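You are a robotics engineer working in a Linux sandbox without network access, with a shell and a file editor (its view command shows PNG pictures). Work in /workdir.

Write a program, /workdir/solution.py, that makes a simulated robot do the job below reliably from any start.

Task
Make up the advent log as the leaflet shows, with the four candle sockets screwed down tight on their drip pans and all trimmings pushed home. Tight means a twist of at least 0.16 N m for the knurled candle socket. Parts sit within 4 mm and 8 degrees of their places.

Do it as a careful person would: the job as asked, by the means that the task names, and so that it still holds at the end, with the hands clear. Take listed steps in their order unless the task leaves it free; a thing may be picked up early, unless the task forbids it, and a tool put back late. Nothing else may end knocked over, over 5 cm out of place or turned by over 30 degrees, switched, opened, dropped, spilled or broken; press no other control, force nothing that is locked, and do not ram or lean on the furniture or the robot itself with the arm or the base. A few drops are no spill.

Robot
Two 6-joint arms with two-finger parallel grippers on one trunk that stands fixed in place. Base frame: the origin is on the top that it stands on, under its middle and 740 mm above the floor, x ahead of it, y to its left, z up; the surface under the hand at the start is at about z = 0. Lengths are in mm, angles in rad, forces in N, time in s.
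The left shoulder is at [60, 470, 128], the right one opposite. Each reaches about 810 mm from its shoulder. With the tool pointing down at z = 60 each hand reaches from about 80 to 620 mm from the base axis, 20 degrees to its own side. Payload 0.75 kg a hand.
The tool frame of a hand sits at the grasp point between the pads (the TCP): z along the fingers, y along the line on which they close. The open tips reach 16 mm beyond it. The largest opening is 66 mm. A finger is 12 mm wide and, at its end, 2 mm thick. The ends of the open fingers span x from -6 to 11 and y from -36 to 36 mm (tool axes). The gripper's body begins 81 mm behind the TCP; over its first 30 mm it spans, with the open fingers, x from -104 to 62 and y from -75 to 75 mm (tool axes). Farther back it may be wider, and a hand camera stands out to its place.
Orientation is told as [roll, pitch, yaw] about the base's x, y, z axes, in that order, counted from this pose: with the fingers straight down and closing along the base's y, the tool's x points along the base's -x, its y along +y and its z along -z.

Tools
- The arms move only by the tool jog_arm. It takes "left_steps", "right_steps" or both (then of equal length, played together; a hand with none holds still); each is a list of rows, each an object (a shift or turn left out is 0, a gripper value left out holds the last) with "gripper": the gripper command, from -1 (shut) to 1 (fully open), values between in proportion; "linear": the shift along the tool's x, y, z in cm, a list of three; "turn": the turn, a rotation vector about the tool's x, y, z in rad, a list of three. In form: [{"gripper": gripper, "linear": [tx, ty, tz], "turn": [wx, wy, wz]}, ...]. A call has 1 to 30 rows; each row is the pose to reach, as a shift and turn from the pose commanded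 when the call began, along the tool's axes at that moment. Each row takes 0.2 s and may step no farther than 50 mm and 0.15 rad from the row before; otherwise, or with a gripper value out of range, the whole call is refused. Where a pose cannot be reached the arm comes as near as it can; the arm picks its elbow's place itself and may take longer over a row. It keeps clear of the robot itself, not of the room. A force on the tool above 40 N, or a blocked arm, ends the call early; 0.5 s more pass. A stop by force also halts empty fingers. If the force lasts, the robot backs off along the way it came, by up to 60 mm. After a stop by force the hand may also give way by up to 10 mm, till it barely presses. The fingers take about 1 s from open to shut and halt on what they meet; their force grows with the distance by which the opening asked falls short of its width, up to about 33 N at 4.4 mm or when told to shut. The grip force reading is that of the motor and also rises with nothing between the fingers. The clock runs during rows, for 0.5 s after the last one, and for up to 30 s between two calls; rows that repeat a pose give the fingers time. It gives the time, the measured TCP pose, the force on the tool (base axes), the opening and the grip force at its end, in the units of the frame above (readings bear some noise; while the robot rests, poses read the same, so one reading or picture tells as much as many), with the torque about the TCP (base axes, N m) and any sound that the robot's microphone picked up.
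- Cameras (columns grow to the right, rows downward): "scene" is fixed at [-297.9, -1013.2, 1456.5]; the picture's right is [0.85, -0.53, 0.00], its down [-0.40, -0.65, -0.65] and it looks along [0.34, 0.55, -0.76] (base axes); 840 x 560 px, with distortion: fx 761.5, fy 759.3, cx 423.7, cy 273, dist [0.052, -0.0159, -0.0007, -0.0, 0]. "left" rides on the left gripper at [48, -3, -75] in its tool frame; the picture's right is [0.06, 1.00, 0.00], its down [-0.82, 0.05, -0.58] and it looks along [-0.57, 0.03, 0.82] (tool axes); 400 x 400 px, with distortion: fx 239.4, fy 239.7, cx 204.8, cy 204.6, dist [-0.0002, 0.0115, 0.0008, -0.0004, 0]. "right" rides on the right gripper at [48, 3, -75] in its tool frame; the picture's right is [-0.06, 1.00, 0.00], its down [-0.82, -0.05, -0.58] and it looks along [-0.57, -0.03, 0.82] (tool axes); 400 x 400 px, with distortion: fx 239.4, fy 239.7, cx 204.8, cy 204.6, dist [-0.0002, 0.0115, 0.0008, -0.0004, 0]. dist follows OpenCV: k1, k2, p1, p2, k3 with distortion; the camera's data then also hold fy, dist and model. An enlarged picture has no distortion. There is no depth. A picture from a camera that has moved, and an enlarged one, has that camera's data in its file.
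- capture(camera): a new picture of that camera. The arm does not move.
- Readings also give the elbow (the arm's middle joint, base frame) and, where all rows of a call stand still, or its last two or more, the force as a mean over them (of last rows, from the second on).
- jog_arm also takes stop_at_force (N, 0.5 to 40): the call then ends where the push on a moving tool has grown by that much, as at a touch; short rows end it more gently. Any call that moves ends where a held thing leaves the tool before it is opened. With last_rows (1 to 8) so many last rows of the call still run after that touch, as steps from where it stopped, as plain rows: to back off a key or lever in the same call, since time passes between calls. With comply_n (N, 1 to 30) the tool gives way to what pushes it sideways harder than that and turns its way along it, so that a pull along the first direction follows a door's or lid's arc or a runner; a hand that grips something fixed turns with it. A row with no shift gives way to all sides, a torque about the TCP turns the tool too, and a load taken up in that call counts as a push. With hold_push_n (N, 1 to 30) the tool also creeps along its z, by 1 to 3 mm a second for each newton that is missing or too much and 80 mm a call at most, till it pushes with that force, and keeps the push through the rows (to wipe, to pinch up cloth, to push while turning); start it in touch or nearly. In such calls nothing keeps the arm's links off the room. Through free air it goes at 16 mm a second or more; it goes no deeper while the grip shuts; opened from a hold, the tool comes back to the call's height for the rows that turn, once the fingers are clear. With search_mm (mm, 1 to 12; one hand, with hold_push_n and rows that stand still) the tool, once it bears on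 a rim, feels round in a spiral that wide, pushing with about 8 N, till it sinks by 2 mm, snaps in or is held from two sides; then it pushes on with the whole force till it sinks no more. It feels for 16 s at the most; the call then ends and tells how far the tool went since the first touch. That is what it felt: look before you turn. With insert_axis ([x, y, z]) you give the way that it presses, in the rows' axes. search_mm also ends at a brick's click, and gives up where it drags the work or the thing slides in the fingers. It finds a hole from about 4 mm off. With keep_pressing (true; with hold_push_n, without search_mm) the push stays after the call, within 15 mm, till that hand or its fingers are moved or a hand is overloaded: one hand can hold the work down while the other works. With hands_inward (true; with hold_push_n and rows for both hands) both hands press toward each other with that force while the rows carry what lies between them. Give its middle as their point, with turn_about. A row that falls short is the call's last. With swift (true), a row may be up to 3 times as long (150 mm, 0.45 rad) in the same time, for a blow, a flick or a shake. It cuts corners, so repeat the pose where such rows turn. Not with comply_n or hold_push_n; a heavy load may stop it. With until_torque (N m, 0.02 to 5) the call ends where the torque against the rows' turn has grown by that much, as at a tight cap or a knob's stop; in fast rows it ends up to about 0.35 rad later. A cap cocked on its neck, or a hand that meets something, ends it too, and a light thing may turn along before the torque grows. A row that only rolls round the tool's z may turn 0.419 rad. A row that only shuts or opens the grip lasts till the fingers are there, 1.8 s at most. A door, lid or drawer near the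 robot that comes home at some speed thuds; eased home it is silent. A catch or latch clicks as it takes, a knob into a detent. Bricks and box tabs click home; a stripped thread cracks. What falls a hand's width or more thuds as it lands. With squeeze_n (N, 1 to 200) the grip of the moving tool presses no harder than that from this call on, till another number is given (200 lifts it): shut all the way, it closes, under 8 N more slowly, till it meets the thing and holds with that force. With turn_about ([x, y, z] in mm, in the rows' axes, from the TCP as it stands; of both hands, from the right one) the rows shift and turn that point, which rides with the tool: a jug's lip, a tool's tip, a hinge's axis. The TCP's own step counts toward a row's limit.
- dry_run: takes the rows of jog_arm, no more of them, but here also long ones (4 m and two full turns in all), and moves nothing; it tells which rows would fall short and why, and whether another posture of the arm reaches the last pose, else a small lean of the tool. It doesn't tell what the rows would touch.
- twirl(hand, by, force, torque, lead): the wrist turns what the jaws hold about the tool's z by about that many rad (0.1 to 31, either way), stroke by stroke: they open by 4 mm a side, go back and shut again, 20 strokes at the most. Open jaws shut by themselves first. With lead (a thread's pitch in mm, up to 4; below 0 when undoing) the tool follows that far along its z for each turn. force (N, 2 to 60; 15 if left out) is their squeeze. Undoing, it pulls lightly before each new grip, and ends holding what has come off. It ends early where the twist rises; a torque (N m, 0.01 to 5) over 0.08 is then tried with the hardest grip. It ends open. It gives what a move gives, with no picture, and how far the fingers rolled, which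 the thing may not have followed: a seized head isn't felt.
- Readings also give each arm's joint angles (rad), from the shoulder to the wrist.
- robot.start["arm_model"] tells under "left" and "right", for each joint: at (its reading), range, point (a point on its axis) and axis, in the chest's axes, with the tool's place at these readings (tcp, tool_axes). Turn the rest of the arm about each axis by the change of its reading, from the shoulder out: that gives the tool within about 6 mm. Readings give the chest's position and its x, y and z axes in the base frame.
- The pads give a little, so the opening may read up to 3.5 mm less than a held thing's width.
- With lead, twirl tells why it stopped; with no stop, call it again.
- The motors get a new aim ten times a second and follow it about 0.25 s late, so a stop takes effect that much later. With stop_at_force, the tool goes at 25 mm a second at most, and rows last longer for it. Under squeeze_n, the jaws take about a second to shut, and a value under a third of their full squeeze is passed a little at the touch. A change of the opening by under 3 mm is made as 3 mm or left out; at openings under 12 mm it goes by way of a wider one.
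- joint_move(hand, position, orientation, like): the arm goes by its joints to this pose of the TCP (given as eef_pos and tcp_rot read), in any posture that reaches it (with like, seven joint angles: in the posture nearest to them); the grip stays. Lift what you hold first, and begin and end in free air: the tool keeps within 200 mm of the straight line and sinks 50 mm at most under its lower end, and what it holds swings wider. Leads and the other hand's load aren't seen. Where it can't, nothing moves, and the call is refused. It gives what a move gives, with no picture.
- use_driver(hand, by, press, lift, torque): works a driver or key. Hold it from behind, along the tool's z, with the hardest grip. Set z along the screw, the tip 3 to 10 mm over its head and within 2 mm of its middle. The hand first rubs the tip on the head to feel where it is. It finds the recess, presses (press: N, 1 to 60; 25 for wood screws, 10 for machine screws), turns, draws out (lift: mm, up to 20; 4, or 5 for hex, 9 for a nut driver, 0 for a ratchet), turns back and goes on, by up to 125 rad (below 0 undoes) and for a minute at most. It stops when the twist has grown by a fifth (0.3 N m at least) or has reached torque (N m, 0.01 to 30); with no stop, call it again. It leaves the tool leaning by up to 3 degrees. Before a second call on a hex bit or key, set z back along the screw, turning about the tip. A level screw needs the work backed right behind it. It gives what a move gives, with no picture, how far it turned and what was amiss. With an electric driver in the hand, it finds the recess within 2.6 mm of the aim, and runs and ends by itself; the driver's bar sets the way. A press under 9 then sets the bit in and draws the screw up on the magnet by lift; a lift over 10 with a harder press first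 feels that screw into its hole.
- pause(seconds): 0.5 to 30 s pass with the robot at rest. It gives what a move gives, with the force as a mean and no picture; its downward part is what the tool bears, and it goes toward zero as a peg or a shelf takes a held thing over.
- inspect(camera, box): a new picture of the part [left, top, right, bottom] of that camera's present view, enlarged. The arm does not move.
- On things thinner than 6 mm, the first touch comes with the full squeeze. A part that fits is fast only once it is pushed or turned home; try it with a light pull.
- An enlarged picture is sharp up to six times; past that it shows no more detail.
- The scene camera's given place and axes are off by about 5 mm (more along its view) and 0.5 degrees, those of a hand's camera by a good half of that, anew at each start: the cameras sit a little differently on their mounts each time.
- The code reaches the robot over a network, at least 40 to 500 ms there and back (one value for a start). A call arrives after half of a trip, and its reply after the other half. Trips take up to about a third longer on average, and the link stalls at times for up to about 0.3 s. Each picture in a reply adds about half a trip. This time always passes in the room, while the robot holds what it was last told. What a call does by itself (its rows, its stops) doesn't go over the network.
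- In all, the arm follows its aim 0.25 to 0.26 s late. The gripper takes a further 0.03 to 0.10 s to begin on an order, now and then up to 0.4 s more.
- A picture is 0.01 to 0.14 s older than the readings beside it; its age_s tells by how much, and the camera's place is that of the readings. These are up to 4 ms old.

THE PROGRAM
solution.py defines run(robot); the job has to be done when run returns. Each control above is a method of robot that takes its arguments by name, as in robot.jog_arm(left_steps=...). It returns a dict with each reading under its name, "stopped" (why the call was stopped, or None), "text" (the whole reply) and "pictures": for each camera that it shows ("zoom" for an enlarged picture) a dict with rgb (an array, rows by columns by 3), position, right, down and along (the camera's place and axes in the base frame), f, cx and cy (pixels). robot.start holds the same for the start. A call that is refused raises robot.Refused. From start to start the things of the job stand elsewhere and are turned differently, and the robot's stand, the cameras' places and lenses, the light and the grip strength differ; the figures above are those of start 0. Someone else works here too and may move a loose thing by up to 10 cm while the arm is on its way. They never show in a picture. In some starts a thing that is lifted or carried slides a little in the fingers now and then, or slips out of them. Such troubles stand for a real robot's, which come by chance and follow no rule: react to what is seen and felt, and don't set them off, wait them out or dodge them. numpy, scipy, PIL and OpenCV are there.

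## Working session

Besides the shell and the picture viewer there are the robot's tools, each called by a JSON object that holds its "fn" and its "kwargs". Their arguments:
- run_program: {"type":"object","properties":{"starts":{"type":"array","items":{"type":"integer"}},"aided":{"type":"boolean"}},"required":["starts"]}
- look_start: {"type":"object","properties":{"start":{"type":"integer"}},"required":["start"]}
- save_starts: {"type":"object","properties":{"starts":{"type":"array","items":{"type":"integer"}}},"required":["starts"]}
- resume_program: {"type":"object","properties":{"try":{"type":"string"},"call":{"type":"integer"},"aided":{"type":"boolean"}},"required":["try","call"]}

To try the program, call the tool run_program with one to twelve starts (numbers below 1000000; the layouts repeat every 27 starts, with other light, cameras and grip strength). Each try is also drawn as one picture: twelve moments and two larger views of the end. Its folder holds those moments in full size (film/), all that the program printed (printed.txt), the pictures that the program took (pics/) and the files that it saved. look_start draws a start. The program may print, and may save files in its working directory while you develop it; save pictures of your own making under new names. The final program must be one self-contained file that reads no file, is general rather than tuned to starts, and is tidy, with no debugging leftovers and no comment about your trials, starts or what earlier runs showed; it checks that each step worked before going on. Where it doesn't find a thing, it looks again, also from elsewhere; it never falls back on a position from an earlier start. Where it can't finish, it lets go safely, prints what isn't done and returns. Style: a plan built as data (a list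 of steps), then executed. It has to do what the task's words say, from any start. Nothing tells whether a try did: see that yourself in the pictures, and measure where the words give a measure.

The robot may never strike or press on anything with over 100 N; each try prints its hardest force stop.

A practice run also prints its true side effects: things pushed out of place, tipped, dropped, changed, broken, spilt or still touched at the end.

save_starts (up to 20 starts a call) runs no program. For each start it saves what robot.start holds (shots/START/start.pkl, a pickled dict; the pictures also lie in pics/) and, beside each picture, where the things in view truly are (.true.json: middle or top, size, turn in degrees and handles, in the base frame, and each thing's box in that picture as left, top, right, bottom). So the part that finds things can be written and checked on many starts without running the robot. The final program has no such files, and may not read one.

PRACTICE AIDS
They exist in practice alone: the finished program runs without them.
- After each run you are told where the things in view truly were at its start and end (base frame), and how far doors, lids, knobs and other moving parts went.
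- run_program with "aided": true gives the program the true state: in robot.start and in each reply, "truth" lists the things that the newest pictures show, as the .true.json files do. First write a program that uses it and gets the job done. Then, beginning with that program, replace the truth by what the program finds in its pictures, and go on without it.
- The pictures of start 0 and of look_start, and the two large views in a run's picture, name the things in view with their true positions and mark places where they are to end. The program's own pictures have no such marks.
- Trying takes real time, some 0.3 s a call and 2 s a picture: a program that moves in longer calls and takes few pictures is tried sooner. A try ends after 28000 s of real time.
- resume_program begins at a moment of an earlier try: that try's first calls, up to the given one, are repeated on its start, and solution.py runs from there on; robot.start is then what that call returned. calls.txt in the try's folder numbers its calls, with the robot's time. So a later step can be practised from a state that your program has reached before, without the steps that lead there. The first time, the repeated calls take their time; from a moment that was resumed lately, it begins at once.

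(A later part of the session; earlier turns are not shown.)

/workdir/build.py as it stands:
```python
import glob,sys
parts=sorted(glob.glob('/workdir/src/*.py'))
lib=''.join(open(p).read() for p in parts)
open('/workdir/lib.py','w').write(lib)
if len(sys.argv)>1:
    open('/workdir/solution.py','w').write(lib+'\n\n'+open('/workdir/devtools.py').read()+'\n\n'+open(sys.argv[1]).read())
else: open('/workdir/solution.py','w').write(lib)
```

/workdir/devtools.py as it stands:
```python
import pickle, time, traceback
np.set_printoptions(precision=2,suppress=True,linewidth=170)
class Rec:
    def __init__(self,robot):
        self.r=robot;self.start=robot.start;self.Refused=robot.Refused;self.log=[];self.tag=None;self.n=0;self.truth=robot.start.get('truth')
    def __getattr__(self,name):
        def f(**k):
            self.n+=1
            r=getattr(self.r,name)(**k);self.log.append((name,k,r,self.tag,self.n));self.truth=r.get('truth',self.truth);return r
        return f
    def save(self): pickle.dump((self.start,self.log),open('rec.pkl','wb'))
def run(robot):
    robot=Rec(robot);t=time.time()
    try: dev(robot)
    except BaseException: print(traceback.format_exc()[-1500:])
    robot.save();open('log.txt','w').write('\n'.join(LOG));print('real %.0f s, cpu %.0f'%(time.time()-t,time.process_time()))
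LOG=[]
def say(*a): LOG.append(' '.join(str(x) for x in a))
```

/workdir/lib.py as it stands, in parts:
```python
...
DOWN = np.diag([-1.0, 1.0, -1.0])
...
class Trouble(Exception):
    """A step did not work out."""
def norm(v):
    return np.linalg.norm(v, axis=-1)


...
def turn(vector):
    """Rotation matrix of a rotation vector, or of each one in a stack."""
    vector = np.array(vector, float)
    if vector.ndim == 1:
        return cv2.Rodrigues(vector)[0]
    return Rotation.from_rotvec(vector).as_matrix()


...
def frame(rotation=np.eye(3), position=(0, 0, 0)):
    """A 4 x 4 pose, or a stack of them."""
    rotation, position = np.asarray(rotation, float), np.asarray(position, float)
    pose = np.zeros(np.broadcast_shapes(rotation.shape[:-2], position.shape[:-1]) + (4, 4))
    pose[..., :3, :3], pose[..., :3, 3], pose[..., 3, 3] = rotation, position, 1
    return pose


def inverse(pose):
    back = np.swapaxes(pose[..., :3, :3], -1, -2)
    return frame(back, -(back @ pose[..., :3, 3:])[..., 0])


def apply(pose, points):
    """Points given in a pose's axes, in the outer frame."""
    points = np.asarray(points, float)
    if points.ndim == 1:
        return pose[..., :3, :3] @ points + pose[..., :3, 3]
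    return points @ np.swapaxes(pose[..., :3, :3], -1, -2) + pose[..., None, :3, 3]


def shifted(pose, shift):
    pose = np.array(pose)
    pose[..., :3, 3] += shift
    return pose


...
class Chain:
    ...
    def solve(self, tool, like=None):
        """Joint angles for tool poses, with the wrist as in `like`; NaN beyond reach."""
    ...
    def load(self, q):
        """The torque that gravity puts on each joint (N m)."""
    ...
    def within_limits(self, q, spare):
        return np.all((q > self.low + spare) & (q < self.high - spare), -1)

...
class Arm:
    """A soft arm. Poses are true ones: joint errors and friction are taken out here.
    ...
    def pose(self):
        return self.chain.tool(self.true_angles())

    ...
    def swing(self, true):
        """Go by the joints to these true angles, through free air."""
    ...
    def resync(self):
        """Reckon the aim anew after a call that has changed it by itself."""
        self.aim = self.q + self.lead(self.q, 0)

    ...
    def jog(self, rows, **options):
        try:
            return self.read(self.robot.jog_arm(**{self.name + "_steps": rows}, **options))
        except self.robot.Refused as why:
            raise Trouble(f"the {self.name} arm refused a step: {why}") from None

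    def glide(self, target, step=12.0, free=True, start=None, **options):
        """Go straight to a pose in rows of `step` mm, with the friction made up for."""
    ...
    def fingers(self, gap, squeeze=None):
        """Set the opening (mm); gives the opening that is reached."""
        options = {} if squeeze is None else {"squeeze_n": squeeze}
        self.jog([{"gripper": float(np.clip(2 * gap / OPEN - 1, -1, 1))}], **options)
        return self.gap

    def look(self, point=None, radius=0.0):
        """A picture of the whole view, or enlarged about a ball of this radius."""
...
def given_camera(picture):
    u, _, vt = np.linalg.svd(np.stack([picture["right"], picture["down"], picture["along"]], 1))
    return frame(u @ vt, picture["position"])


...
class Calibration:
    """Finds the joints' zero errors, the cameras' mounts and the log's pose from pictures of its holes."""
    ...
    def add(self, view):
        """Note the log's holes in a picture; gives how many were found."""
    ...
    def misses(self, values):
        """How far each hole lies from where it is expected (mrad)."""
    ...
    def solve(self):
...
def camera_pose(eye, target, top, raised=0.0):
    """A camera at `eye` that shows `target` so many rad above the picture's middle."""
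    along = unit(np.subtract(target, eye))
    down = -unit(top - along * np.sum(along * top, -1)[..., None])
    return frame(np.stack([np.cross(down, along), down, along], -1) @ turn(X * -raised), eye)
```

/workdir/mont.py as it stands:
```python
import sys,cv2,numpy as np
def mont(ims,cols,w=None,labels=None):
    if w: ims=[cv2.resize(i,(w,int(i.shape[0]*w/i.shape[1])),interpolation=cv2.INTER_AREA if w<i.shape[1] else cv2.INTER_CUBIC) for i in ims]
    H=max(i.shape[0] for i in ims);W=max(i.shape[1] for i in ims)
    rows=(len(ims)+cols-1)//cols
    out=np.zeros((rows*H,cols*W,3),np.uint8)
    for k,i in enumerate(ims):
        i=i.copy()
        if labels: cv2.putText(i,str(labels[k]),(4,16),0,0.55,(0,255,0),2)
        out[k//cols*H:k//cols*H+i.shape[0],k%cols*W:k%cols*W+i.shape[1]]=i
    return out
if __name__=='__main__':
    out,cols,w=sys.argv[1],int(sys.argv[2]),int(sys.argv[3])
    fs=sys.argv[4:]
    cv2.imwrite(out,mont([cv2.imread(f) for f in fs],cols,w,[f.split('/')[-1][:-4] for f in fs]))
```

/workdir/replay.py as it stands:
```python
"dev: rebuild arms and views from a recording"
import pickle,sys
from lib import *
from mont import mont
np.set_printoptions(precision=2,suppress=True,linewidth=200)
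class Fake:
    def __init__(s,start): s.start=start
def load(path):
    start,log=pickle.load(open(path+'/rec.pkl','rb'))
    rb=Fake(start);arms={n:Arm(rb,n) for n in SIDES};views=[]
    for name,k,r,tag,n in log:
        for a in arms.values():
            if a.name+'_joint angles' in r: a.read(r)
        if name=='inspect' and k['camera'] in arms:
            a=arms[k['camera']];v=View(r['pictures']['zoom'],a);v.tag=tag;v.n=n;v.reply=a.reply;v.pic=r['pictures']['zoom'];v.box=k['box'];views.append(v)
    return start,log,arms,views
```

```bash
cd /workdir && cat > xc.py <<'E'
CAL=(((375,90,390),(375,0),(0,-1),0),((330,170,330),(375,60),(.5,-1),0),((300,100,340),(375,40),(1,0),.35),((260,40,300),(375,30),(-1,0),.35),((400,230,300),(375,40),(0,1),0),((370,150,260),(375,100),(-1,-.6),.3),((200,130,220),(375,80),(-1,.4),.3),((420,300,240),(375,100),(-.3,1),.1),((230,120,190),(375,100),(1,0),.3))
def go(a,T):
    q=a.chain.solve(T)
    if not a.chain.within_limits(q,.03): raise Trouble('limits %s'%np.degrees(q))
    a.swing(q)
def park(a): go(a,frame(DOWN,[250,470*a.side,300]))
def setup(robot,names=('left','right')):
    L,R=Arm(robot,'left'),Arm(robot,'right');park(L);park(R);c=Calibration([L,R])
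    for a in (L,R):
        if a.name not in names: continue
        s=a.side;robot.tag='cal';o=[]
        for eye,tgt,top,r in CAL:
            y=c.log[1,3]
            go(a,camera_pose(np.array(eye)*[1,s,1]+[0,y,0],np.array([tgt[0],y+s*tgt[1],36]),np.array([top[0],s*top[1],0.]),r)@inverse(a.mount))
            o.append(int(c.add(a.look())))
        robot.tag='tips'
        go(a,frame(DOWN,[190,a.side*130,250]))
        for y in (-33,33): a.look(apply(a.pose,[3,y,16]),12)
        park(a);say(a.name,o,np.degrees(a.zero),a.mount[:3,3]-a.told_mount[:3,3])
    say('log',c.log[:3,3],np.degrees(c.log[1,0]),'rms',c.misses(c.values).std());robot.tag=None
    return L,R,c
def scene(robot,p,tag,half=45):
    pic=robot.start['pictures']['scene'];l=apply(inverse(given_camera(pic)),np.array(p,float));u,v=pic['cx']+pic['f']*l[0]/l[2],pic['cy']+pic['f']*l[1]/l[2]
    robot.tag=tag;robot.inspect(camera='scene',box=[int(u-half),int(v-half),int(u+half),int(v+half)])
def tell(a,tag):
    r=a.reply;extra=[l for l in r['text'].split('\n') if not l.startswith(('left_','right_','chest','time_s','truth','left joints','right joints'))]
    say(tag,'| tcp',a.pose[:3,3],'F',a.force,'gap',a.gap,'grip',r[a.name+'_gripper_force'],'t',r['time_s'],r['stopped'],' '.join(extra)[:400])
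def true(robot,name,near):
    ts=[t for t in robot.truth if name in t['name']]
    return min(ts,key=lambda t:norm(np.array(t['centre'][:2])-near[:2]))
def down(yaw,p): return frame(turn(Z*yaw)@DOWN,p)
E
cat > x2b.py <<'E'
def dev(robot):
    L,R,c=setup(robot);T0=robot.start['truth'];top=c.log[2,3]
    pans=sorted([t for t in T0 if 'pan' in t['name'] and t['tilt']<3],key=lambda t:t['centre'][0])
    for t,sy,search in ((pans[0],150,0),(pans[1],50,1)):
      try:
        a=L;p=np.array(t['centre']);g=np.array([p[0],p[1],t['foot_top_z'][0]+2+16])
        go(a,down(0,g+Z*120));a.glide(down(0,g+Z*30));robot.tag='pan pre';a.look(p,45);a.glide(down(0,g),6);tell(a,'at pan %s'%g)
        a.fingers(0,15);tell(a,'shut');inhand=inverse(a.pose)@frame(position=[p[0],p[1],t['foot_top_z'][0]]);inhand[1,3]=0
        a.glide(down(0,g+Z*100));tell(a,'lifted');robot.tag='pan held';a.look(apply(a.pose,[0,0,10]),40)
        s=apply(c.log,[0,sy,0]);W=lambda h:frame(position=s+Z*h)@inverse(inhand)
        go(a,W(100));a.glide(W(40));robot.tag='pan over';a.look(s+Z*20,45);a.glide(W(18),5);tell(a,'over %s'%W(18)[:3,3]);a.look(s+Z*15,35)
        if search: a.jog([{}]*10,hold_push_n=5,search_mm=4)
        else: a.jog([{}]*10,hold_push_n=3)
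        a.resync();tell(a,'pushed');robot.tag='pan pushed';a.look(s+Z*5,35)
        a.fingers(66);tell(a,'open');a.glide(shifted(a.pose,Z*100));robot.tag='pan done';a.look(s,45);scene(robot,s,'pan done')
      except Trouble as e: say('TROUBLE',e);a.fingers(66);a.glide(shifted(a.pose,Z*100))
    park(L)
    H={'bauble':43,'cone':42,'tree':50,'poins':38,'star':66};holes=[(-50,-178),(50,-100),(-50,-100)]
    ts=[t for t in T0 if 'pick' in t['name'] or 'tree' in t['name']]
    ts=[t for t in ts if t['tilt']<3 and 'star' not in t['name']][:3]
    for t,hl,search in zip(ts,holes,(1,0,1)):
      try:
        a=R;p=np.array(t['centre']);h=[v for k,v in H.items() if k in t['name']][0];foot=np.array([p[0],p[1],t['foot_top_z'][0]]);g=foot+Z*h
        say(t)
        go(a,down(0,g+Z*120));a.glide(down(0,g+Z*50));robot.tag='trim pre';a.look(p,45);a.glide(down(0,g),8);tell(a,'at %s'%g)
        a.fingers(0,20);tell(a,'shut');inhand=inverse(a.pose)@frame(position=foot);inhand[1,3]=0
        a.glide(down(0,g+Z*25),4,free=False);tell(a,'pulled');a.glide(down(0,g+Z*120));tell(a,'lifted');robot.tag='trim held';a.look(apply(a.pose,[0,0,10]),45)
        s=apply(c.log,[*hl,0]);W=lambda h:frame(position=s+Z*h)@inverse(inhand)
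        go(a,W(100));a.glide(W(30));a.glide(W(4),5);tell(a,'over %s'%W(4)[:3,3]);robot.tag='trim over';a.look(s+Z*15,45);scene(robot,s,'trim over')
        if search: a.jog([{}]*10,hold_push_n=15,search_mm=4)
        else: a.jog([{}]*20,hold_push_n=8);tell(a,'pushed8');a.jog([{}]*15,hold_push_n=20)
        a.resync();tell(a,'pushed');robot.tag='trim pushed';a.look(s+Z*15,45)
        a.fingers(66);tell(a,'open');a.glide(shifted(a.pose,Z*120));robot.tag='trim done';a.look(s+Z*20,45);scene(robot,s,'trim done')
      except Trouble as e: say('TROUBLE',e);a.fingers(66);a.glide(shifted(a.pose,Z*100))
    park(R)
E
cat xc.py x2b.py > x2.py; python3 build.py x2.py; python3 - <<'E'
import json,glob
for s in range(27):
    t=json.load(open(glob.glob(f'/workdir/shots/{s}/pics/*scene*.true.json')[0]))
    t=t if isinstance(t,list) else t.get('things',t)
    print(s,' '.join('%s%s'%({'gold':'S','mini':'T','pine':'C','pink':'B','poin':'P'}[x['name'][:4]],('b' if x['foot_top_z'][0]>3 else 'u') if x['tilt']<3 else '_') for x in t if x['name'][:4] in('gold','mini','pine','pink','poin')),end=' | ')
E
```

```text
0 T_ T_ S_ Cb Cb B_ B_ Pu | 1 Tb Tb Sb Cu Cb B_ B_ Pu | 2 Tb Tb S_ Cb Cb B_ Bb Pu | 3 T_ T_ S_ Cu Cb B_ Bb Pb | 4 Tb T_ Sb Cu Cu B_ B_ Pb | 5 T_ T_ S_ Cu Cb B_ Bb Pu | 6 T_ T_ S_ Cu Cb B_ Bb Pb | 7 T_ T_ S_ Cu Cb B_ B_ Pu | 8 T_ T_ S_ Cb Cb B_ Bb Pu | 9 T_ Tb S_ Cb Cu B_ Bb Pu | 10 T_ T_ S_ C_ Cb B_ B_ Pb | 11 T_ S_ Cb Cb B_ B_ Pb | 12 T_ T_ S_ Cb Cb B_ Bb Pu | 13 Tb Tb Sb Cb Cu B_ B_ Pb | 14 T_ Tb S_ Cu Cu B_ Bb Pb | 15 T_ T_ S_ C_ Cb B_ Bb Pu | 16 T_ Tb S_ Cb Cb B_ B_ Pu | 17 T_ T_ S_ Cu Cu B_ Bb Pb | 18 Tb Tb S_ Cb Cb B_ B_ Pu | 19 Tb T_ Sb Cu Cu B_ B_ | 20 T_ T_ S_ Cb Cu Bb P_ | 21 T_ Tb S_ C_ Cu B_ Bb | 22 T_ T_ S_ Cb C_ B_ Bb Pu | 23 Tb T_ S_ Cb Cb B_ Bb P_ | 24 T_ Tb S_ C_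 Cu Bb Pb | 25 Tb T_ Sb C_ Cb B_ B_ Pu | 26 T_ T_ S_ Cu Cb B_ Bb Pu | 
```

{"fn": "run_program", "kwargs": {"starts": [13,2,9], "aided": true}}

```text
start 13: the program ran to its end; ended at 251 s after 142 calls; force stops 0; side effects: none; picture: runs/008_start13/film.png
truly, at the start (base frame, mm): brass drip pan middle [252.0, 284.0, 24.0], turned -88.0 degrees; red advent candle middle [248.0, 408.0, 56.0], turned -88.0 degrees; brass drip pan middle [351.0, 274.0, 24.0], turned 40.0 degrees; red advent candle middle [316.0, 410.0, 56.0], turned -88.0 degrees; brass drip pan middle [206.0, 169.0, 6.0], turned -37.0 degrees; red advent candle middle [384.0, 412.0, 56.0], turned -88.0 degrees; brass drip pan middle [455.0, 290.0, 24.0], turned -88.0 degrees; red advent candle middle [452.0, 414.0, 56.0], turned -88.0 degrees; mini fir tree middle [445.0, -338.0, 54.0], turned -89.0 degrees; mini fir tree middle [376.0, -259.0, 54.0], turned -89.0 degrees; gold star pick middle [444.0, -258.0, 52.0], turned -89.0 degrees; pine cone pick middle [308.0, -260.0, 40.0], turned -89.0 degrees; pine cone pick middle [544.0, -378.0, 34.0], turned -87.0 degrees; pink bauble pick middle [251.0, -200.0, 11.0], turned 142.0 degrees; pink bauble pick middle [584.0, -297.0, 11.0], turned 128.0 degrees; poinsettia pick middle [241.0, -340.0, 31.0], turned -89.0 degrees
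truly, at the end (base frame, mm): red advent candle middle [248.0, 410.0, 56.0], turned -89.0 degrees; brass drip pan middle [350.0, 275.0, 24.0], turned 39.0 degrees; red advent candle middle [316.0, 411.0, 56.0], turned -89.0 degrees; brass drip pan middle [373.0, 161.0, 50.0], turned -43.0 degrees; red advent candle middle [384.0, 413.0, 56.0], turned -89.0 degrees; brass drip pan middle [455.0, 291.0, 24.0], turned -89.0 degrees; red advent candle middle [452.0, 415.0, 56.0], turned -89.0 degrees; mini fir tree middle [373.0, -127.0, 50.0], turned -54.0 degrees; mini fir tree middle [482.0, -79.0, 22.0], turned -78.0 degrees; gold star pick middle [444.0, -256.0, 52.0], turned -89.0 degrees; pine cone pick middle [327.0, -90.0, 52.0], turned -80.0 degrees; pine cone pick middle [544.0, -378.0, 34.0], turned -87.0 degrees; pink bauble pick middle [251.0, -200.0, 11.0], turned 141.0 degrees; pink bauble pick middle [584.0, -297.0, 11.0], turned 128.0 degrees; poinsettia pick middle [241.0, -339.0, 31.0], turned -89.0 degrees; knurled candle socket middle [223.0, 455.0, 18.0], turned 76.0 degrees
real 276 s, cpu 4

start 2: the program ran to its end; ended at 259 s after 142 calls; force stops 0; side effects: none; picture: runs/008_start2/film.png
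truly, at the start (base frame, mm): brass drip pan middle [262.0, 289.0, 24.0], turned -90.0 degrees; red advent candle middle [262.0, 413.0, 56.0], turned -90.0 degrees; brass drip pan middle [240.0, 98.0, 6.0], turned 128.0 degrees; red advent candle middle [330.0, 413.0, 56.0], turned -90.0 degrees; brass drip pan middle [552.0, 298.0, 6.0], turned 148.0 degrees; red advent candle middle [398.0, 413.0, 56.0], turned -90.0 degrees; brass drip pan middle [227.0, 199.0, 6.0], turned 65.0 degrees; red advent candle middle [466.0, 413.0, 56.0], turned -90.0 degrees; mini fir tree middle [456.0, -354.0, 54.0], turned -89.0 degrees; mini fir tree middle [387.0, -274.0, 54.0], turned -89.0 degrees; gold star pick middle [486.0, -192.0, 7.0], turned -29.0 degrees; pine cone pick middle [319.0, -275.0, 40.0], turned -89.0 degrees; pine cone pick middle [388.0, -354.0, 40.0], turned -89.0 degrees; pink bauble pick middle [202.0, -303.0, 11.0], turned -160.0 degrees; pink bauble pick middle [320.0, -355.0, 35.0], turned -89.0 degrees; poinsettia pick middle [591.0, -335.0, 25.0], turned 48.0 degrees
truly, at the end (base frame, mm): brass drip pan middle [262.0, 289.0, 24.0], turned -90.0 degrees; red advent candle middle [262.0, 413.0, 56.0], turned -90.0 degrees; brass drip pan middle [191.0, 173.0, 6.0], turned 129.0 degrees; red advent candle middle [330.0, 413.0, 56.0], turned -90.0 degrees; brass drip pan middle [552.0, 298.0, 6.0], turned 148.0 degrees; red advent candle middle [398.0, 413.0, 56.0], turned -90.0 degrees; brass drip pan middle [373.0, 158.0, 50.0], turned 69.0 degrees; red advent candle middle [466.0, 413.0, 56.0], turned -90.0 degrees; mini fir tree middle [366.0, -212.0, 14.0], turned -137.0 degrees; mini fir tree middle [385.0, -64.0, 50.0], turned -81.0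 degrees; gold star pick middle [486.0, -192.0, 7.0], turned -29.0 degrees; pine cone pick middle [325.0, -79.0, 64.0], turned -86.0 degrees; pine cone pick middle [388.0, -354.0, 40.0], turned -89.0 degrees; pink bauble pick middle [202.0, -303.0, 11.0], turned -160.0 degrees; pink bauble pick middle [320.0, -355.0, 35.0], turned -89.0 degrees; poinsettia pick middle [591.0, -335.0, 25.0], turned 48.0 degrees
real 267 s, cpu 5

start 9: the program ran to its end; ended at 176 s after 123 calls; force stops 0; side effects: none; picture: runs/008_start9/film.png
truly, at the start (base frame, mm): brass drip pan middle [262.0, 289.0, 24.0], turned -90.0 degrees; red advent candle middle [262.0, 413.0, 56.0], turned -90.0 degrees; brass drip pan middle [364.0, 267.0, 24.0], turned -146.0 degrees; red advent candle middle [330.0, 413.0, 56.0], turned -90.0 degrees; brass drip pan middle [561.0, 347.0, 6.0], turned 14.0 degrees; red advent candle middle [398.0, 413.0, 56.0], turned -90.0 degrees; brass drip pan middle [470.0, 261.0, 24.0], turned 56.0 degrees; red advent candle middle [466.0, 413.0, 56.0], turned -90.0 degrees; mini fir tree middle [479.0, -203.0, 14.0], turned -54.0 degrees; mini fir tree middle [398.0, -275.0, 54.0], turned -90.0 degrees; gold star pick middle [625.0, -338.0, 7.0], turned 41.0 degrees; pine cone pick middle [330.0, -275.0, 40.0], turned -90.0 degrees; pine cone pick middle [604.0, -255.0, 34.0], turned 94.0 degrees; pink bauble pick middle [230.0, -135.0, 11.0], turned -125.0 degrees; pink bauble pick middle [330.0, -355.0, 35.0], turned -90.0 degrees; poinsettia pick middle [212.0, -366.0, 25.0], turned 159.0 degrees
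truly, at the end (base frame, mm): brass drip pan middle [374.0, 158.0, 50.0], turned -88.0 degrees; red advent candle middle [262.0, 413.0, 56.0], turned -90.0 degrees; brass drip pan middle [374.0, 57.0, 50.0], turned -138.0 degrees; red advent candle middle [330.0, 413.0, 56.0], turned -90.0 degrees; brass drip pan middle [561.0, 347.0, 6.0], turned 14.0 degrees; red advent candle middle [398.0, 413.0, 56.0], turned -90.0 degrees; brass drip pan middle [470.0, 261.0, 24.0], turned 56.0 degrees; red advent candle middle [466.0, 413.0, 56.0], turned -90.0 degrees; mini fir tree middle [479.0, -203.0, 14.0], turned -54.0 degrees; mini fir tree middle [327.0, -168.0, 66.0], turned -88.0 degrees; gold star pick middle [625.0, -338.0, 7.0], turned 41.0 degrees; pine cone pick middle [428.0, -90.0, 52.0], turned -88.0 degrees; pine cone pick middle [604.0, -255.0, 34.0], turned 94.0 degrees; pink bauble pick middle [230.0, -135.0, 11.0], turned -125.0 degrees; pink bauble pick middle [330.0, -355.0, 35.0], turned -90.0 degrees; poinsettia pick middle [212.0, -366.0, 25.0], turned 159.0 degrees
Traceback (most recent call last):
  File "solution.py", line 646, in dev
    go(a,down(0,g+Z*120));a.glide(down(0,g+Z*50));robot.tag='trim pre';a.look(p,45);a.glide(down(0,g),8);tell(a,'at %s'%g)
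    ~~^^^^^^^^^^^^^^^^^^^
  File "solution.py", line 594, in go
    if not a.chain.within_limits(q,.03): raise Trouble('limits %s'%np.degrees(q))
                                         ^^^^^^^^^^^^^^^^^^^^^^^^^^^^^^^^^^^^^^^^
<run_path>.Trouble: limits [21.56   nan   nan   nan   nan   nan]

During handling of the above exception, another exception occurred:

Traceback (most recent call last):
  File "solution.py", line 584, in run
    try: dev(robot)
         ~~~^^^^^^^
  File "solution.py", line 655, in dev
    except Trouble as e: say('TROUBLE',e);a.fingers(66);a.glide(shifted(a.pose,Z*100))
                                                        ~~~~~~~^^^^^^^^^^^^^^^^^^^^^^^
  File "solution.py", line 299, in glide
    raise Trouble(f"the {self.name} arm cannot reach there")
<run_path>.Trouble: the right arm cannot reach there

real 192 s, cpu 4
```

```bash
cd /workdir && cut -c1-330 runs/008_start9/log.txt; echo; head -4 runs/008_start2/log.txt; cat > show.py <<'E'
"show.py run pattern cols width [first last]: montage of recorded pictures whose tag matches"
import pickle,sys,re,cv2
from mont import mont
start,log=pickle.load(open('runs/'+sys.argv[1]+'/rec.pkl','rb'))
ims=[];lab=[]
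for name,k,r,tag,n in log:
    if name in('inspect','capture') and re.search(sys.argv[2],tag or ''):
        ims.append(list(r['pictures'].values())[0]['rgb'][...,::-1]);lab.append('%d %s'%(n,tag))
if len(sys.argv)>5: s=slice(int(sys.argv[5]),int(sys.argv[6]));ims,lab=ims[s],lab[s]
print(len(ims));cv2.imwrite('v/a.png',mont(ims,int(sys.argv[3]),int(sys.argv[4]),lab))
E
python3 show.py 008_start9 'pan|trim' 7 270
```

```text
left [7, 6, 7, 6, 5, 6, 5, 3, 3] [-0.01  0.27  0.11  1.75  1.63 -1.69] [ 1.66 -0.07  1.88]
right [8, 8, 8, 6, 5, 5, 6, 3, 4] [ 0.62  0.19 -0.35 -1.04 -0.22  0.36] [ 3.39  3.31 -3.8 ]
log [375.58  12.39  36.99] 0.44178848355410894 rms 1.4458411822532677
at pan [262. 289.  36.] | tcp [262.06 288.72  34.8 ] F [ 0.9 -1.4  4. ] gap 66.0 grip 0.1 t 66.6 None 
shut | tcp [262.17 289.44  34.14] F [0.7 0.  5.8] gap 53.0 grip 12.4 t 68.3 None 
lifted | tcp [260.2  289.26 135.66] F [ 0.4  0.9 -5.3] gap 53.0 grip 13.1 t 70.9 None 
over [374.6  162.38  71.13] | tcp [375.58 162.31  70.06] F [ 2.5 -2.   3.9] gap 53.0 grip 12.5 t 76.3 None 
pushed | tcp [376.09 161.45  63.1 ] F [0. 0. 5.] gap 53.0 grip 12.8 t 79.0 None 
open | tcp [375.83 161.53  63.2 ] F [-2.7  1.4 -0.2] gap 66.0 grip 0.1 t 80.9 None 
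at pan [364. 267.  36.] | tcp [362.94 268.52  36.03] F [ 1.4 -1.5  4.3] gap 66.0 grip 0.1 t 89.3 None 
shut | tcp [361.93 268.63  34.24] F [-1.5  1.5  3.6] gap 53.0 grip 13.0 t 90.9 None 
lifted | tcp [364.81 267.38 138.34] F [-0.3 -0.2 -5.7] gap 53.0 grip 13.5 t 93.5 None 
over [373.12  62.34  71.23] | tcp [373.67  62.78  70.71] F [ 1.6 -2.7  3.7] gap 53.0 grip 13.2 t 99.2 None 
pushed | tcp [371.96  61.29  56.9 ] F [ 1.6 -3.   2.2] gap 51.0 grip 15.6 t 102.2 stopped in row 10 (left hand): it sank and bears again, or is held from two sides; the commanded pose is now the measured one the left tool went since the first touch: [-1.4, -0.6, -6.3] stopped in row 10 (left hand): it sank and bears again, or is
open | tcp [372.42  61.68  56.89] F [ 3.2 -2.8  0.8] gap 66.0 grip 0.1 t 103.2 None 
{'name': 'mini fir tree', 'centre': [398.0, -275.0, 54.0], 'size': [33.0, 33.0, 96.0], 'yaw': -90.0, 'tilt': 0, 'foot_top_z': [6.0, 102.0]}
at [ 398. -275.   56.] | tcp [ 399.34 -275.2    56.68] F [1.5 1.7 3.3] gap 66.0 grip 0.2 t 113.8 None 
shut | tcp [ 398.82 -275.4    54.43] F [0.6 0.3 4.5] gap 32.0 grip 17.8 t 116.0 None 
pulled | tcp [ 398.97 -275.17   81.46] F [-0.7 -1.  -5.8] gap 32.0 grip 18.1 t 118.2 None 
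lifted | tcp [ 397.59 -272.74  177.53] F [ 0.  -1.2 -6.3] gap 32.0 grip 17.1 t 120.5 None 
over [ 327.77 -165.96   89.43] | tcp [ 327.93 -164.74   86.81] F [1.8 1.5 4.9] gap 32.0 grip 17.2 t 125.7 None 
pushed | tcp [ 328.18 -168.03   64.11] F [-1.9 -1.6 -0.1] gap 31.8 grip 17.4 t 138.4 stopped in row 10 (right hand): it sank and bears again, or is held from two sides; the commanded pose is now the measured one the right tool went since the first touch: [-0.1, -3.0, -20.2] stopped in row 10 (right hand): it sank and bears again
open | tcp [ 328.62 -167.88   64.38] F [-0.7 -1.5  0.2] gap 65.8 grip 0.0 t 139.7 None 
{'name': 'pine cone pick', 'centre': [330.0, -275.0, 40.0], 'size': [37.0, 37.0, 68.0], 'yaw': -90.0, 'tilt': 0, 'foot_top_z': [6.0, 74.0]}
at [ 330. -275.   48.] | tcp [ 330.45 -275.29   48.74] F [1.3 1.1 3.3] gap 65.8 grip 0.0 t 148.5 None 
shut | tcp [ 330.05 -276.06   46.98] F [1.1 1.2 5.9] gap 35.0 grip 19.4 t 150.5 None 
pulled | tcp [ 329.93 -274.99   74.03] F [-1.5  0.1 -6.1] gap 35.0 grip 19.1 t 152.7 None 
lifted | tcp [ 330.08 -275.58  169.07] F [ 0.1  0.  -5.1] gap 35.0 grip 19.8 t 155.1 None 
over [426.39 -87.07  81.97] | tcp [425.83 -88.45  80.8 ] F [2.  0.9 2.9] gap 35.0 grip 18.9 t 161.2 None 
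pushed8 | tcp [426.4  -88.13  56.28] F [ 4.3  3.6 13.8] gap 34.8 grip 18.5 t 166.0 None 
pushed | tcp [426.23 -88.25  55.89] F [-1.  -2.7 21.9] gap 34.8 grip 18.2 t 169.6 None 
open | tcp [426.23 -88.3   55.89] F [1.1 2.  0.2] gap 65.8 grip 0.0 t 172.1 None 
{'name': 'pine cone pick', 'centre': [604.0, -255.0, 34.0], 'size': [37.0, 37.0, 68.0], 'yaw': 94.0, 'tilt': 0, 'foot_top_z': [0.0, 68.0]}
TROUBLE limits [21.56   nan   nan   nan   nan   nan]

left [7, 8, 8, 6, 7, 6, 5, 5, 4] [-0.1   0.23 -0.11  4.52  0.12  1.2 ] [-0.1  -0.63  1.81]
right [8, 8, 7, 6, 5, 5, 6, 3, 4] [ 0.31  0.54 -0.23 -1.31  0.86  2.08] [ 1.61 -1.98 -0.5 ]
log [374.59   8.93  34.36] -0.2810962073691621 rms 1.2747968067337447
at pan [227. 199.  18.] | tcp [226.8  199.29  18.04] F [ 0.5 -2.1  4.5] gap 65.9 grip 0.1 t 83.8 None 
28
```

View /workdir/v/a.png

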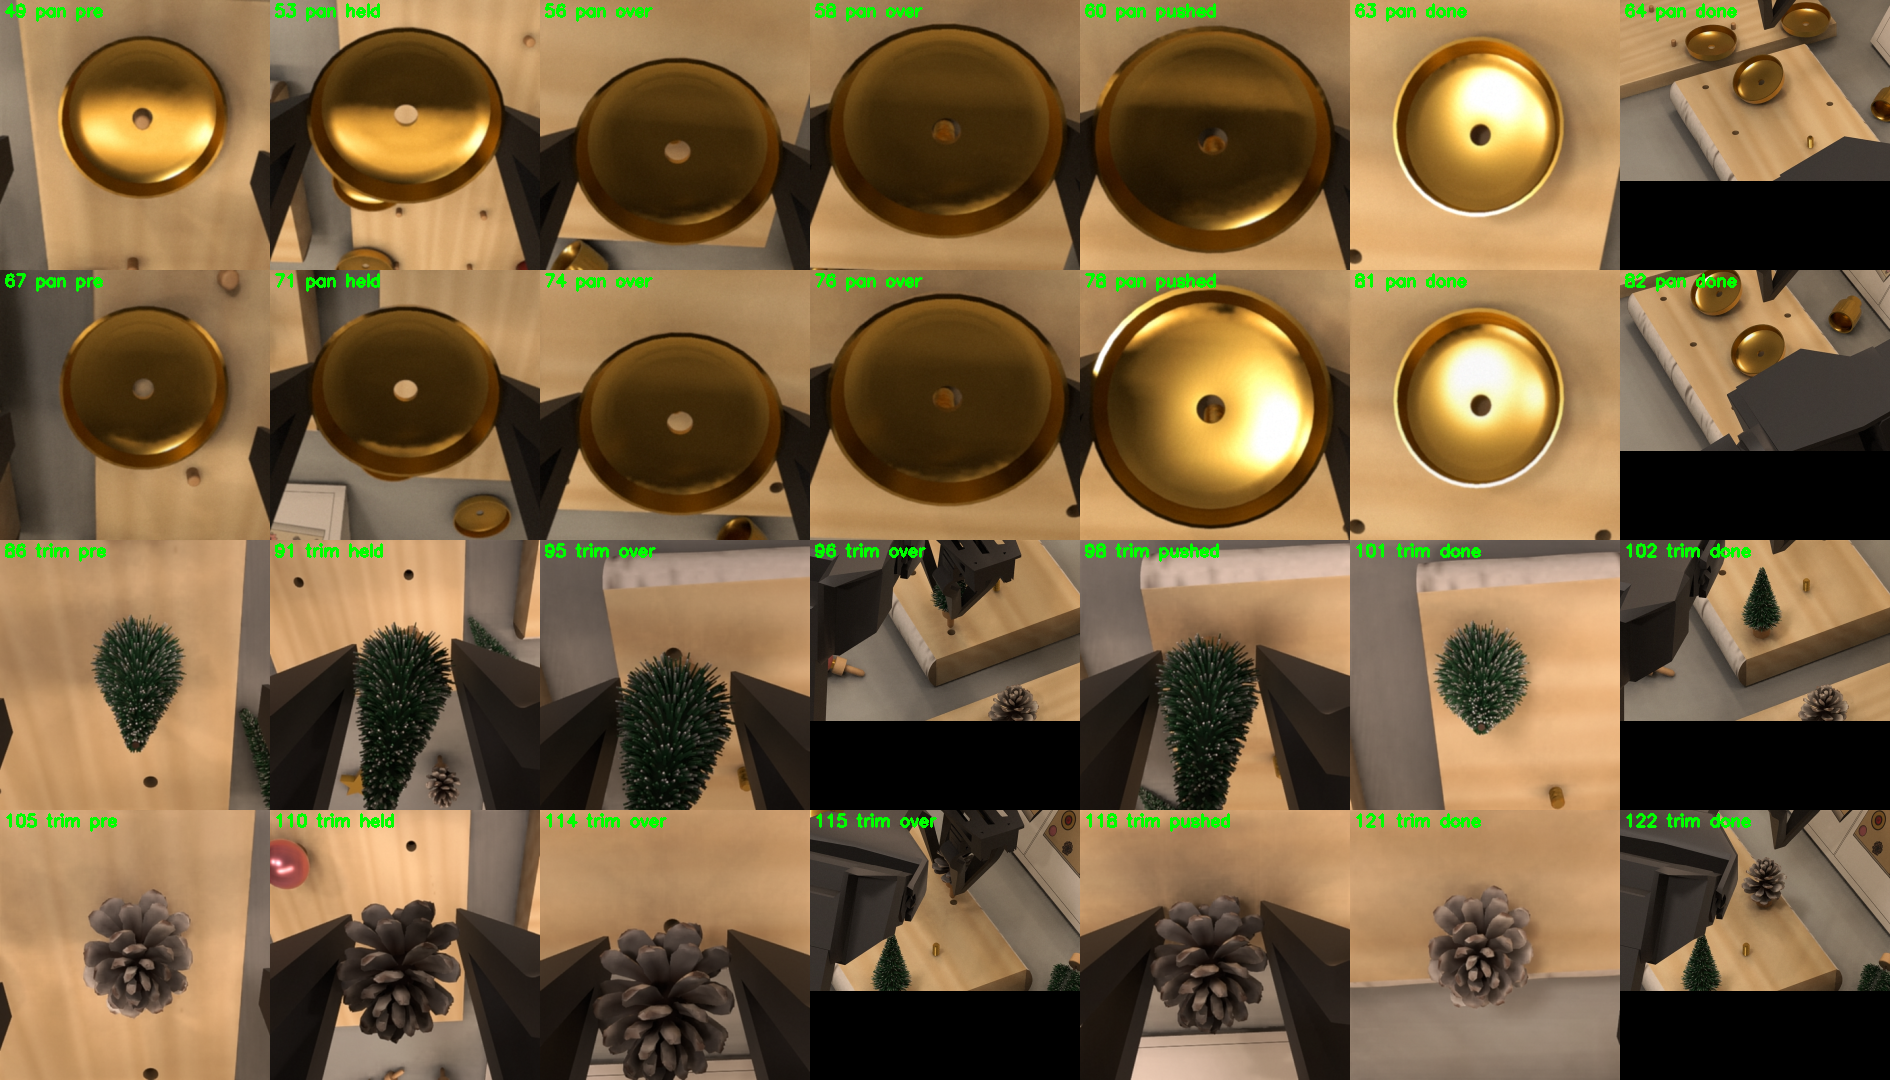

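```bash
cd /workdir && for s in 13 2; do grep -v -E '^(lifted|pulled|open|at )' runs/008_start$s/log.txt | sed -e 's/stopped in row 10 (right hand): //;s/stopped in row 10 (left hand): //; s/the commanded pose is now the measured one//' | cut -c1-230; echo; done; python3 show.py 008_start2 'trim' 6 270
```

```text
left [8, 8, 7, 6, 5, 6, 6, 3, 3] [ 0.04 -0.19 -0.08 -2.   -1.23  5.27] [ 1.18  0.12 -1.67]
right [8, 8, 7, 6, 6, 5, 5, 5, 4] [-0.95 -0.33 -0.14  0.63  1.91  0.5 ] [-2.23 -3.55  1.01]
log [376.49   5.69  36.58] -0.5488289263176186 rms 1.170857083762468
shut | tcp [205.35 169.32  17.54] F [ 1.5 -3.7  7.1] gap 52.1 grip 13.2 t 80.7 None 
over [377.27 155.73  72.12] | tcp [376.42 155.4   71.21] F [ 1.9 -1.7  2.9] gap 52.1 grip 12.3 t 90.0 None 
pushed | tcp [376.01 155.19  62.64] F [ 0.9 -3.3  5.3] gap 51.7 grip 15.0 t 93.2 None 
shut | tcp [252.48 282.44  35.21] F [ 0.1 -1.   6.2] gap 53.2 grip 13.0 t 107.1 None 
over [377.44  55.71  71.79] | tcp [377.08  56.45  72.02] F [ 2.3 -3.   4. ] gap 52.8 grip 12.9 t 117.2 None 
pushed | tcp [377.99  55.45  57.7 ] F [ 2.4 -2.   1.4] gap 51.7 grip 12.3 t 122.0 it sank and bears again, or is held from two sides;  the left tool went since the first touch: [0.6, -0.7, -6.6] stopped in row 10 (left hand): it s
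{'name': 'mini fir tree', 'centre': [445.0, -338.0, 54.0], 'size': [33.0, 33.0, 96.0], 'yaw': -89.0, 'tilt': 0, 'foot_top_z': [6.0, 102.0]}
shut | tcp [ 445.87 -338.3    54.03] F [-3.7 -2.4  2.4] gap 31.9 grip 17.4 t 138.4 None 
over [ 325.65 -171.89   88.61] | tcp [ 326.69 -171.54   87.59] F [-1.5  0.2  3. ] gap 31.9 grip 18.1 t 149.6 None 
pushed | tcp [ 330.94 -164.32   74.81] F [-4.  -4.5 -1.6] gap 29.6 grip 19.3 t 166.8 it sank and bears again, or is held from two sides;  the right tool went since the first touch: [2.7, 6.4, -8.4] stopped in row 10 (right hand): 
{'name': 'mini fir tree', 'centre': [376.0, -259.0, 54.0], 'size': [33.0, 33.0, 96.0], 'yaw': -89.0, 'tilt': 0, 'foot_top_z': [6.0, 102.0]}
shut | tcp [ 376.12 -259.44   55.44] F [4.  1.4 7.9] gap 31.9 grip 17.6 t 181.6 None 
over [425.65 -94.75  90.02] | tcp [425.56 -94.31  90.62] F [2.5 2.2 3.2] gap 31.9 grip 17.2 t 193.1 None 
pushed8 | tcp [426.91 -93.46  83.94] F [4.5 5.4 9.5] gap 31.9 grip 17.4 t 198.7 None 
pushed | tcp [434.41 -91.89  81.61] F [ 8.4  4.7 21.8] gap 31.9 grip 17.1 t 202.4 None 
{'name': 'pine cone pick', 'centre': [308.0, -260.0, 40.0], 'size': [37.0, 37.0, 68.0], 'yaw': -89.0, 'tilt': 0, 'foot_top_z': [6.0, 74.0]}
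shut | tcp [ 308.9  -260.07   47.41] F [-0.8 -2.1  3. ] gap 35.7 grip 18.9 t 218.1 None 
over [326.43 -93.91  81.99] | tcp [328.05 -94.29  81.49] F [1.8 1.1 3.7] gap 35.7 grip 18.9 t 229.4 None 
pushed | tcp [333.18 -90.17  60.97] F [1.6 1.5 3.1] gap 33.1 grip 19.2 t 243.6 it sank and bears again, or is held from two sides;  the right tool went since the first touch: [4.2, 4.1, -15.9] stopped in row 10 (right hand): it sa

left [7, 8, 8, 6, 7, 6, 5, 5, 4] [-0.1   0.23 -0.11  4.52  0.12  1.2 ] [-0.1  -0.63  1.81]
right [8, 8, 7, 6, 5, 5, 6, 3, 4] [ 0.31  0.54 -0.23 -1.31  0.86  2.08] [ 1.61 -1.98 -0.5 ]
log [374.59   8.93  34.36] -0.2810962073691621 rms 1.2747968067337447
shut | tcp [226.71 199.99  17.03] F [ 1.5 -3.   4.1] gap 53.3 grip 13.5 t 85.4 None 
over [375.03 158.93  69.4 ] | tcp [375.57 158.65  69.36] F [ 1.3 -1.3  2.8] gap 53.3 grip 13.4 t 95.2 None 
pushed | tcp [374.37 157.44  63.34] F [-3.9  0.9  4.6] gap 52.9 grip 13.4 t 98.6 None 
shut | tcp [240.15  98.18  15.72] F [-0.3  0.8  1.9] gap 0.0 grip 5.1 t 114.0 None 
over [374.99  58.88  68.09] | tcp [375.61  58.3   69.63] F [ 1.7 -1.7  3. ] gap 0.0 grip 5.7 t 124.0 None 
pushed | tcp [373.14  56.08  55.8 ] F [ 2.5 -2.3  1. ] gap 0.0 grip 5.4 t 128.0 it sank and bears again, or is held from two sides;  the left tool went since the first touch: [-1.9, -1.6, -8.2] stopped in row 10 (left hand): it sa
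{'name': 'mini fir tree', 'centre': [456.0, -354.0, 54.0], 'size': [33.0, 33.0, 96.0], 'yaw': -89.0, 'tilt': 0, 'foot_top_z': [6.0, 102.0]}
shut | tcp [ 456.14 -354.87   53.67] F [-0.5 -0.1  4.9] gap 31.7 grip 17.7 t 145.9 None 
over [ 323.86 -168.75   86.03] | tcp [ 324.48 -167.62   85.89] F [0.7 2.  4.2] gap 31.7 grip 18.2 t 157.8 None 
pushed | tcp [ 334.12 -174.46   51.35] F [-0.4 -1.7  3. ] gap 25.6 grip 15.4 t 175.6 it sank and bears again, or is held from two sides;  the right tool went since the first touch: [9.2, -7.2, -33.3] stopped in row 10 (right hand)
{'name': 'mini fir tree', 'centre': [387.0, -274.0, 54.0], 'size': [33.0, 33.0, 96.0], 'yaw': -89.0, 'tilt': 0, 'foot_top_z': [6.0, 102.0]}
shut | tcp [ 388.28 -273.97   54.54] F [2.3 0.5 9.6] gap 31.7 grip 18.0 t 190.6 None 
over [425.38 -91.36  86.91] | tcp [425.38 -90.81  88.07] F [1.4 2.7 3.7] gap 31.7 grip 17.5 t 202.8 None 
pushed8 | tcp [427.16 -90.23  83.67] F [ 3.9  3.3 12.1] gap 32.0 grip 18.3 t 208.7 None 
pushed | tcp [428.54 -86.56  68.6 ] F [ 6.6  7.  22. ] gap 28.4 grip 18.3 t 212.6 None 
{'name': 'pine cone pick', 'centre': [319.0, -275.0, 40.0], 'size': [37.0, 37.0, 68.0], 'yaw': -89.0, 'tilt': 0, 'foot_top_z': [6.0, 74.0]}
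shut | tcp [ 319.37 -275.41   46.8 ] F [-0.5 -0.7  3.8] gap 35.6 grip 18.3 t 229.4 None 
over [324.48 -90.87  79.17] | tcp [325.37 -91.9   79.48] F [0.8 1.5 3.9] gap 35.6 grip 17.7 t 241.6 None 
pushed | tcp [324.33 -89.54  51.13] F [2.4 2.9 3.3] gap 27.0 grip 16.7 t 250.2 it sank and bears again, or is held from two sides;  the right tool went since the first touch: [-1.9, 1.9, -25.6] stopped in row 10 (right hand): it s

21
```

View /workdir/v/a.png

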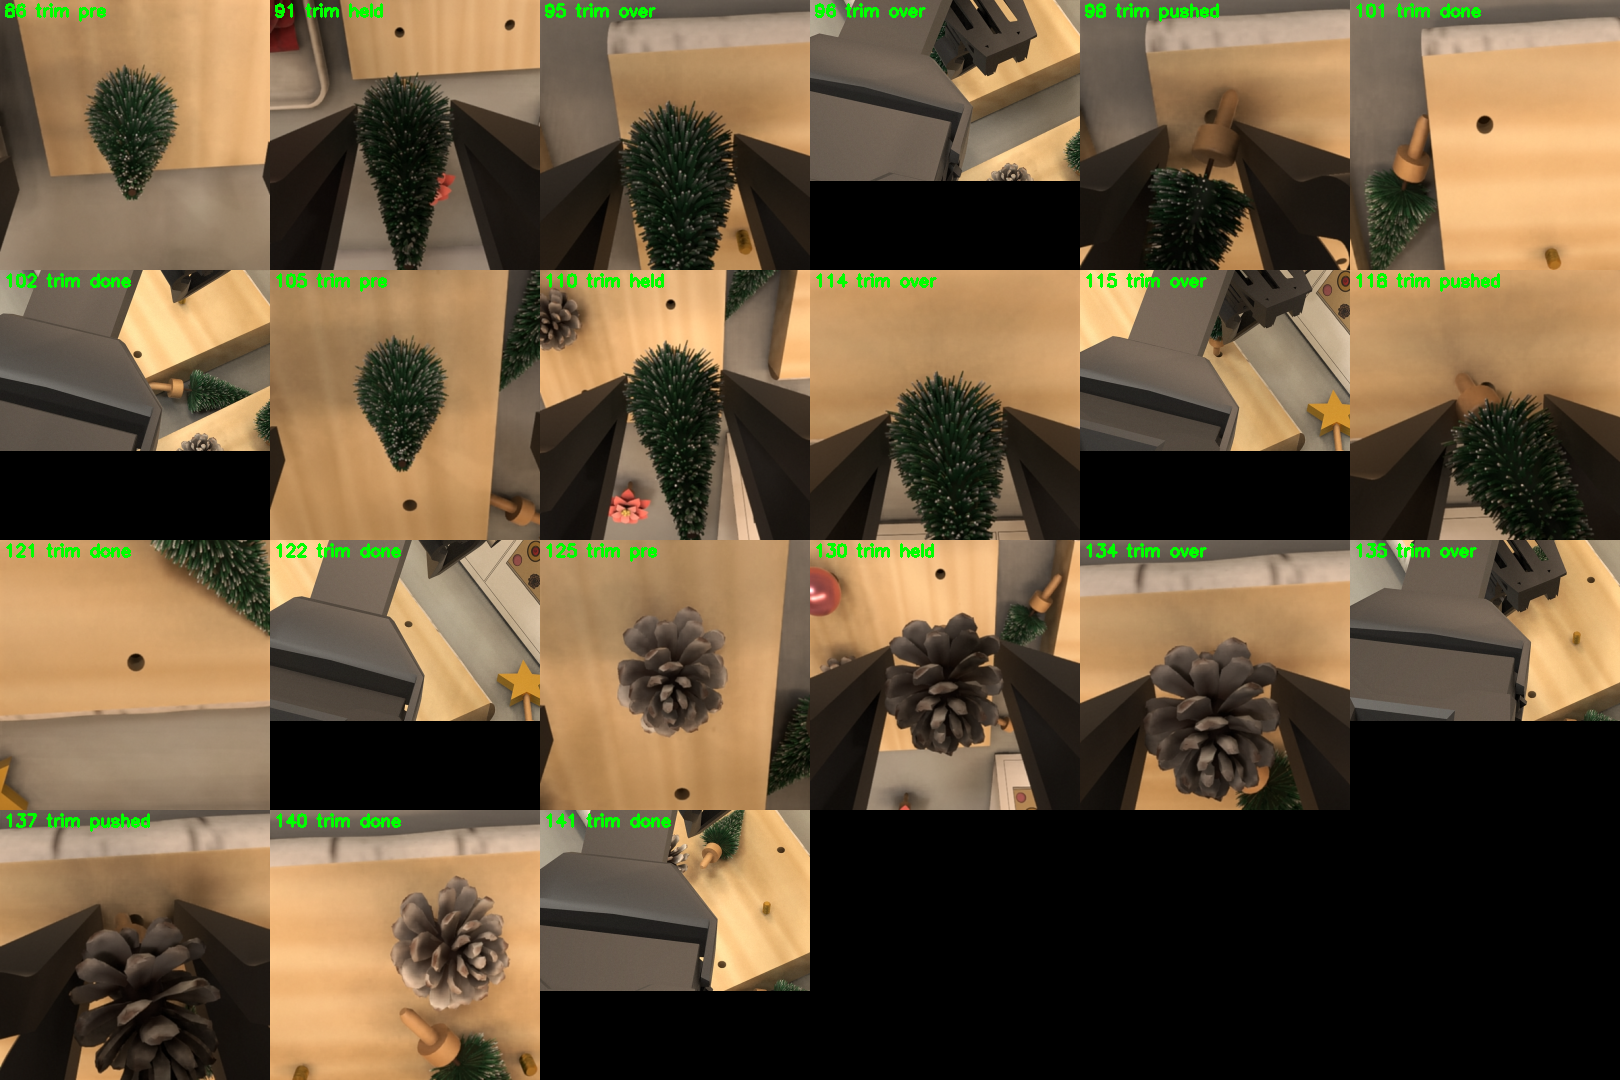

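```bash
cd /workdir && df -h . | tail -1
cat > t.py <<'E'
import pickle,cv2,numpy as np
from mont import mont
ims=[]
for s,idx in ((1,(1,4)),(3,(7,)),(6,(13,)),(7,(16,)),(2,(17,))):
    log=pickle.load(open(f'runs/006_start{s}/rec.pkl','rb'))
    log=log[1] if isinstance(log,tuple) else log
    P=[list(l[2]['pictures'].values())[0]['rgb'] for l in log if l[0] in('inspect','capture') and l[3] in('surveyL','surveyR')]
    for i in idx: ims.append(P[min(i,len(P)-1)])
print(len(P))
out=[]
for f in (0,1,2):
  for im in ims:
    g=np.log(cv2.GaussianBlur(im.astype('f'),(0,0),.7)+4)
    if f==0: out.append(im[...,::-1])
    elif f==1: out.append(cv2.applyColorMap(np.clip((g[...,0]-g[...,1]+.3)/1.3*255,0,255).astype('u1'),cv2.COLORMAP_TURBO))
    else: out.append(cv2.applyColorMap(np.clip((g[...,1]-g[...,2]+.1)/1.4*255,0,255).astype('u1'),cv2.COLORMAP_TURBO))
cv2.imwrite('v/a.png',mont(out,6,320))
E
python3 t.py
```

```text
/dev/vda        252G  2.3G   79G   3% /
32
```

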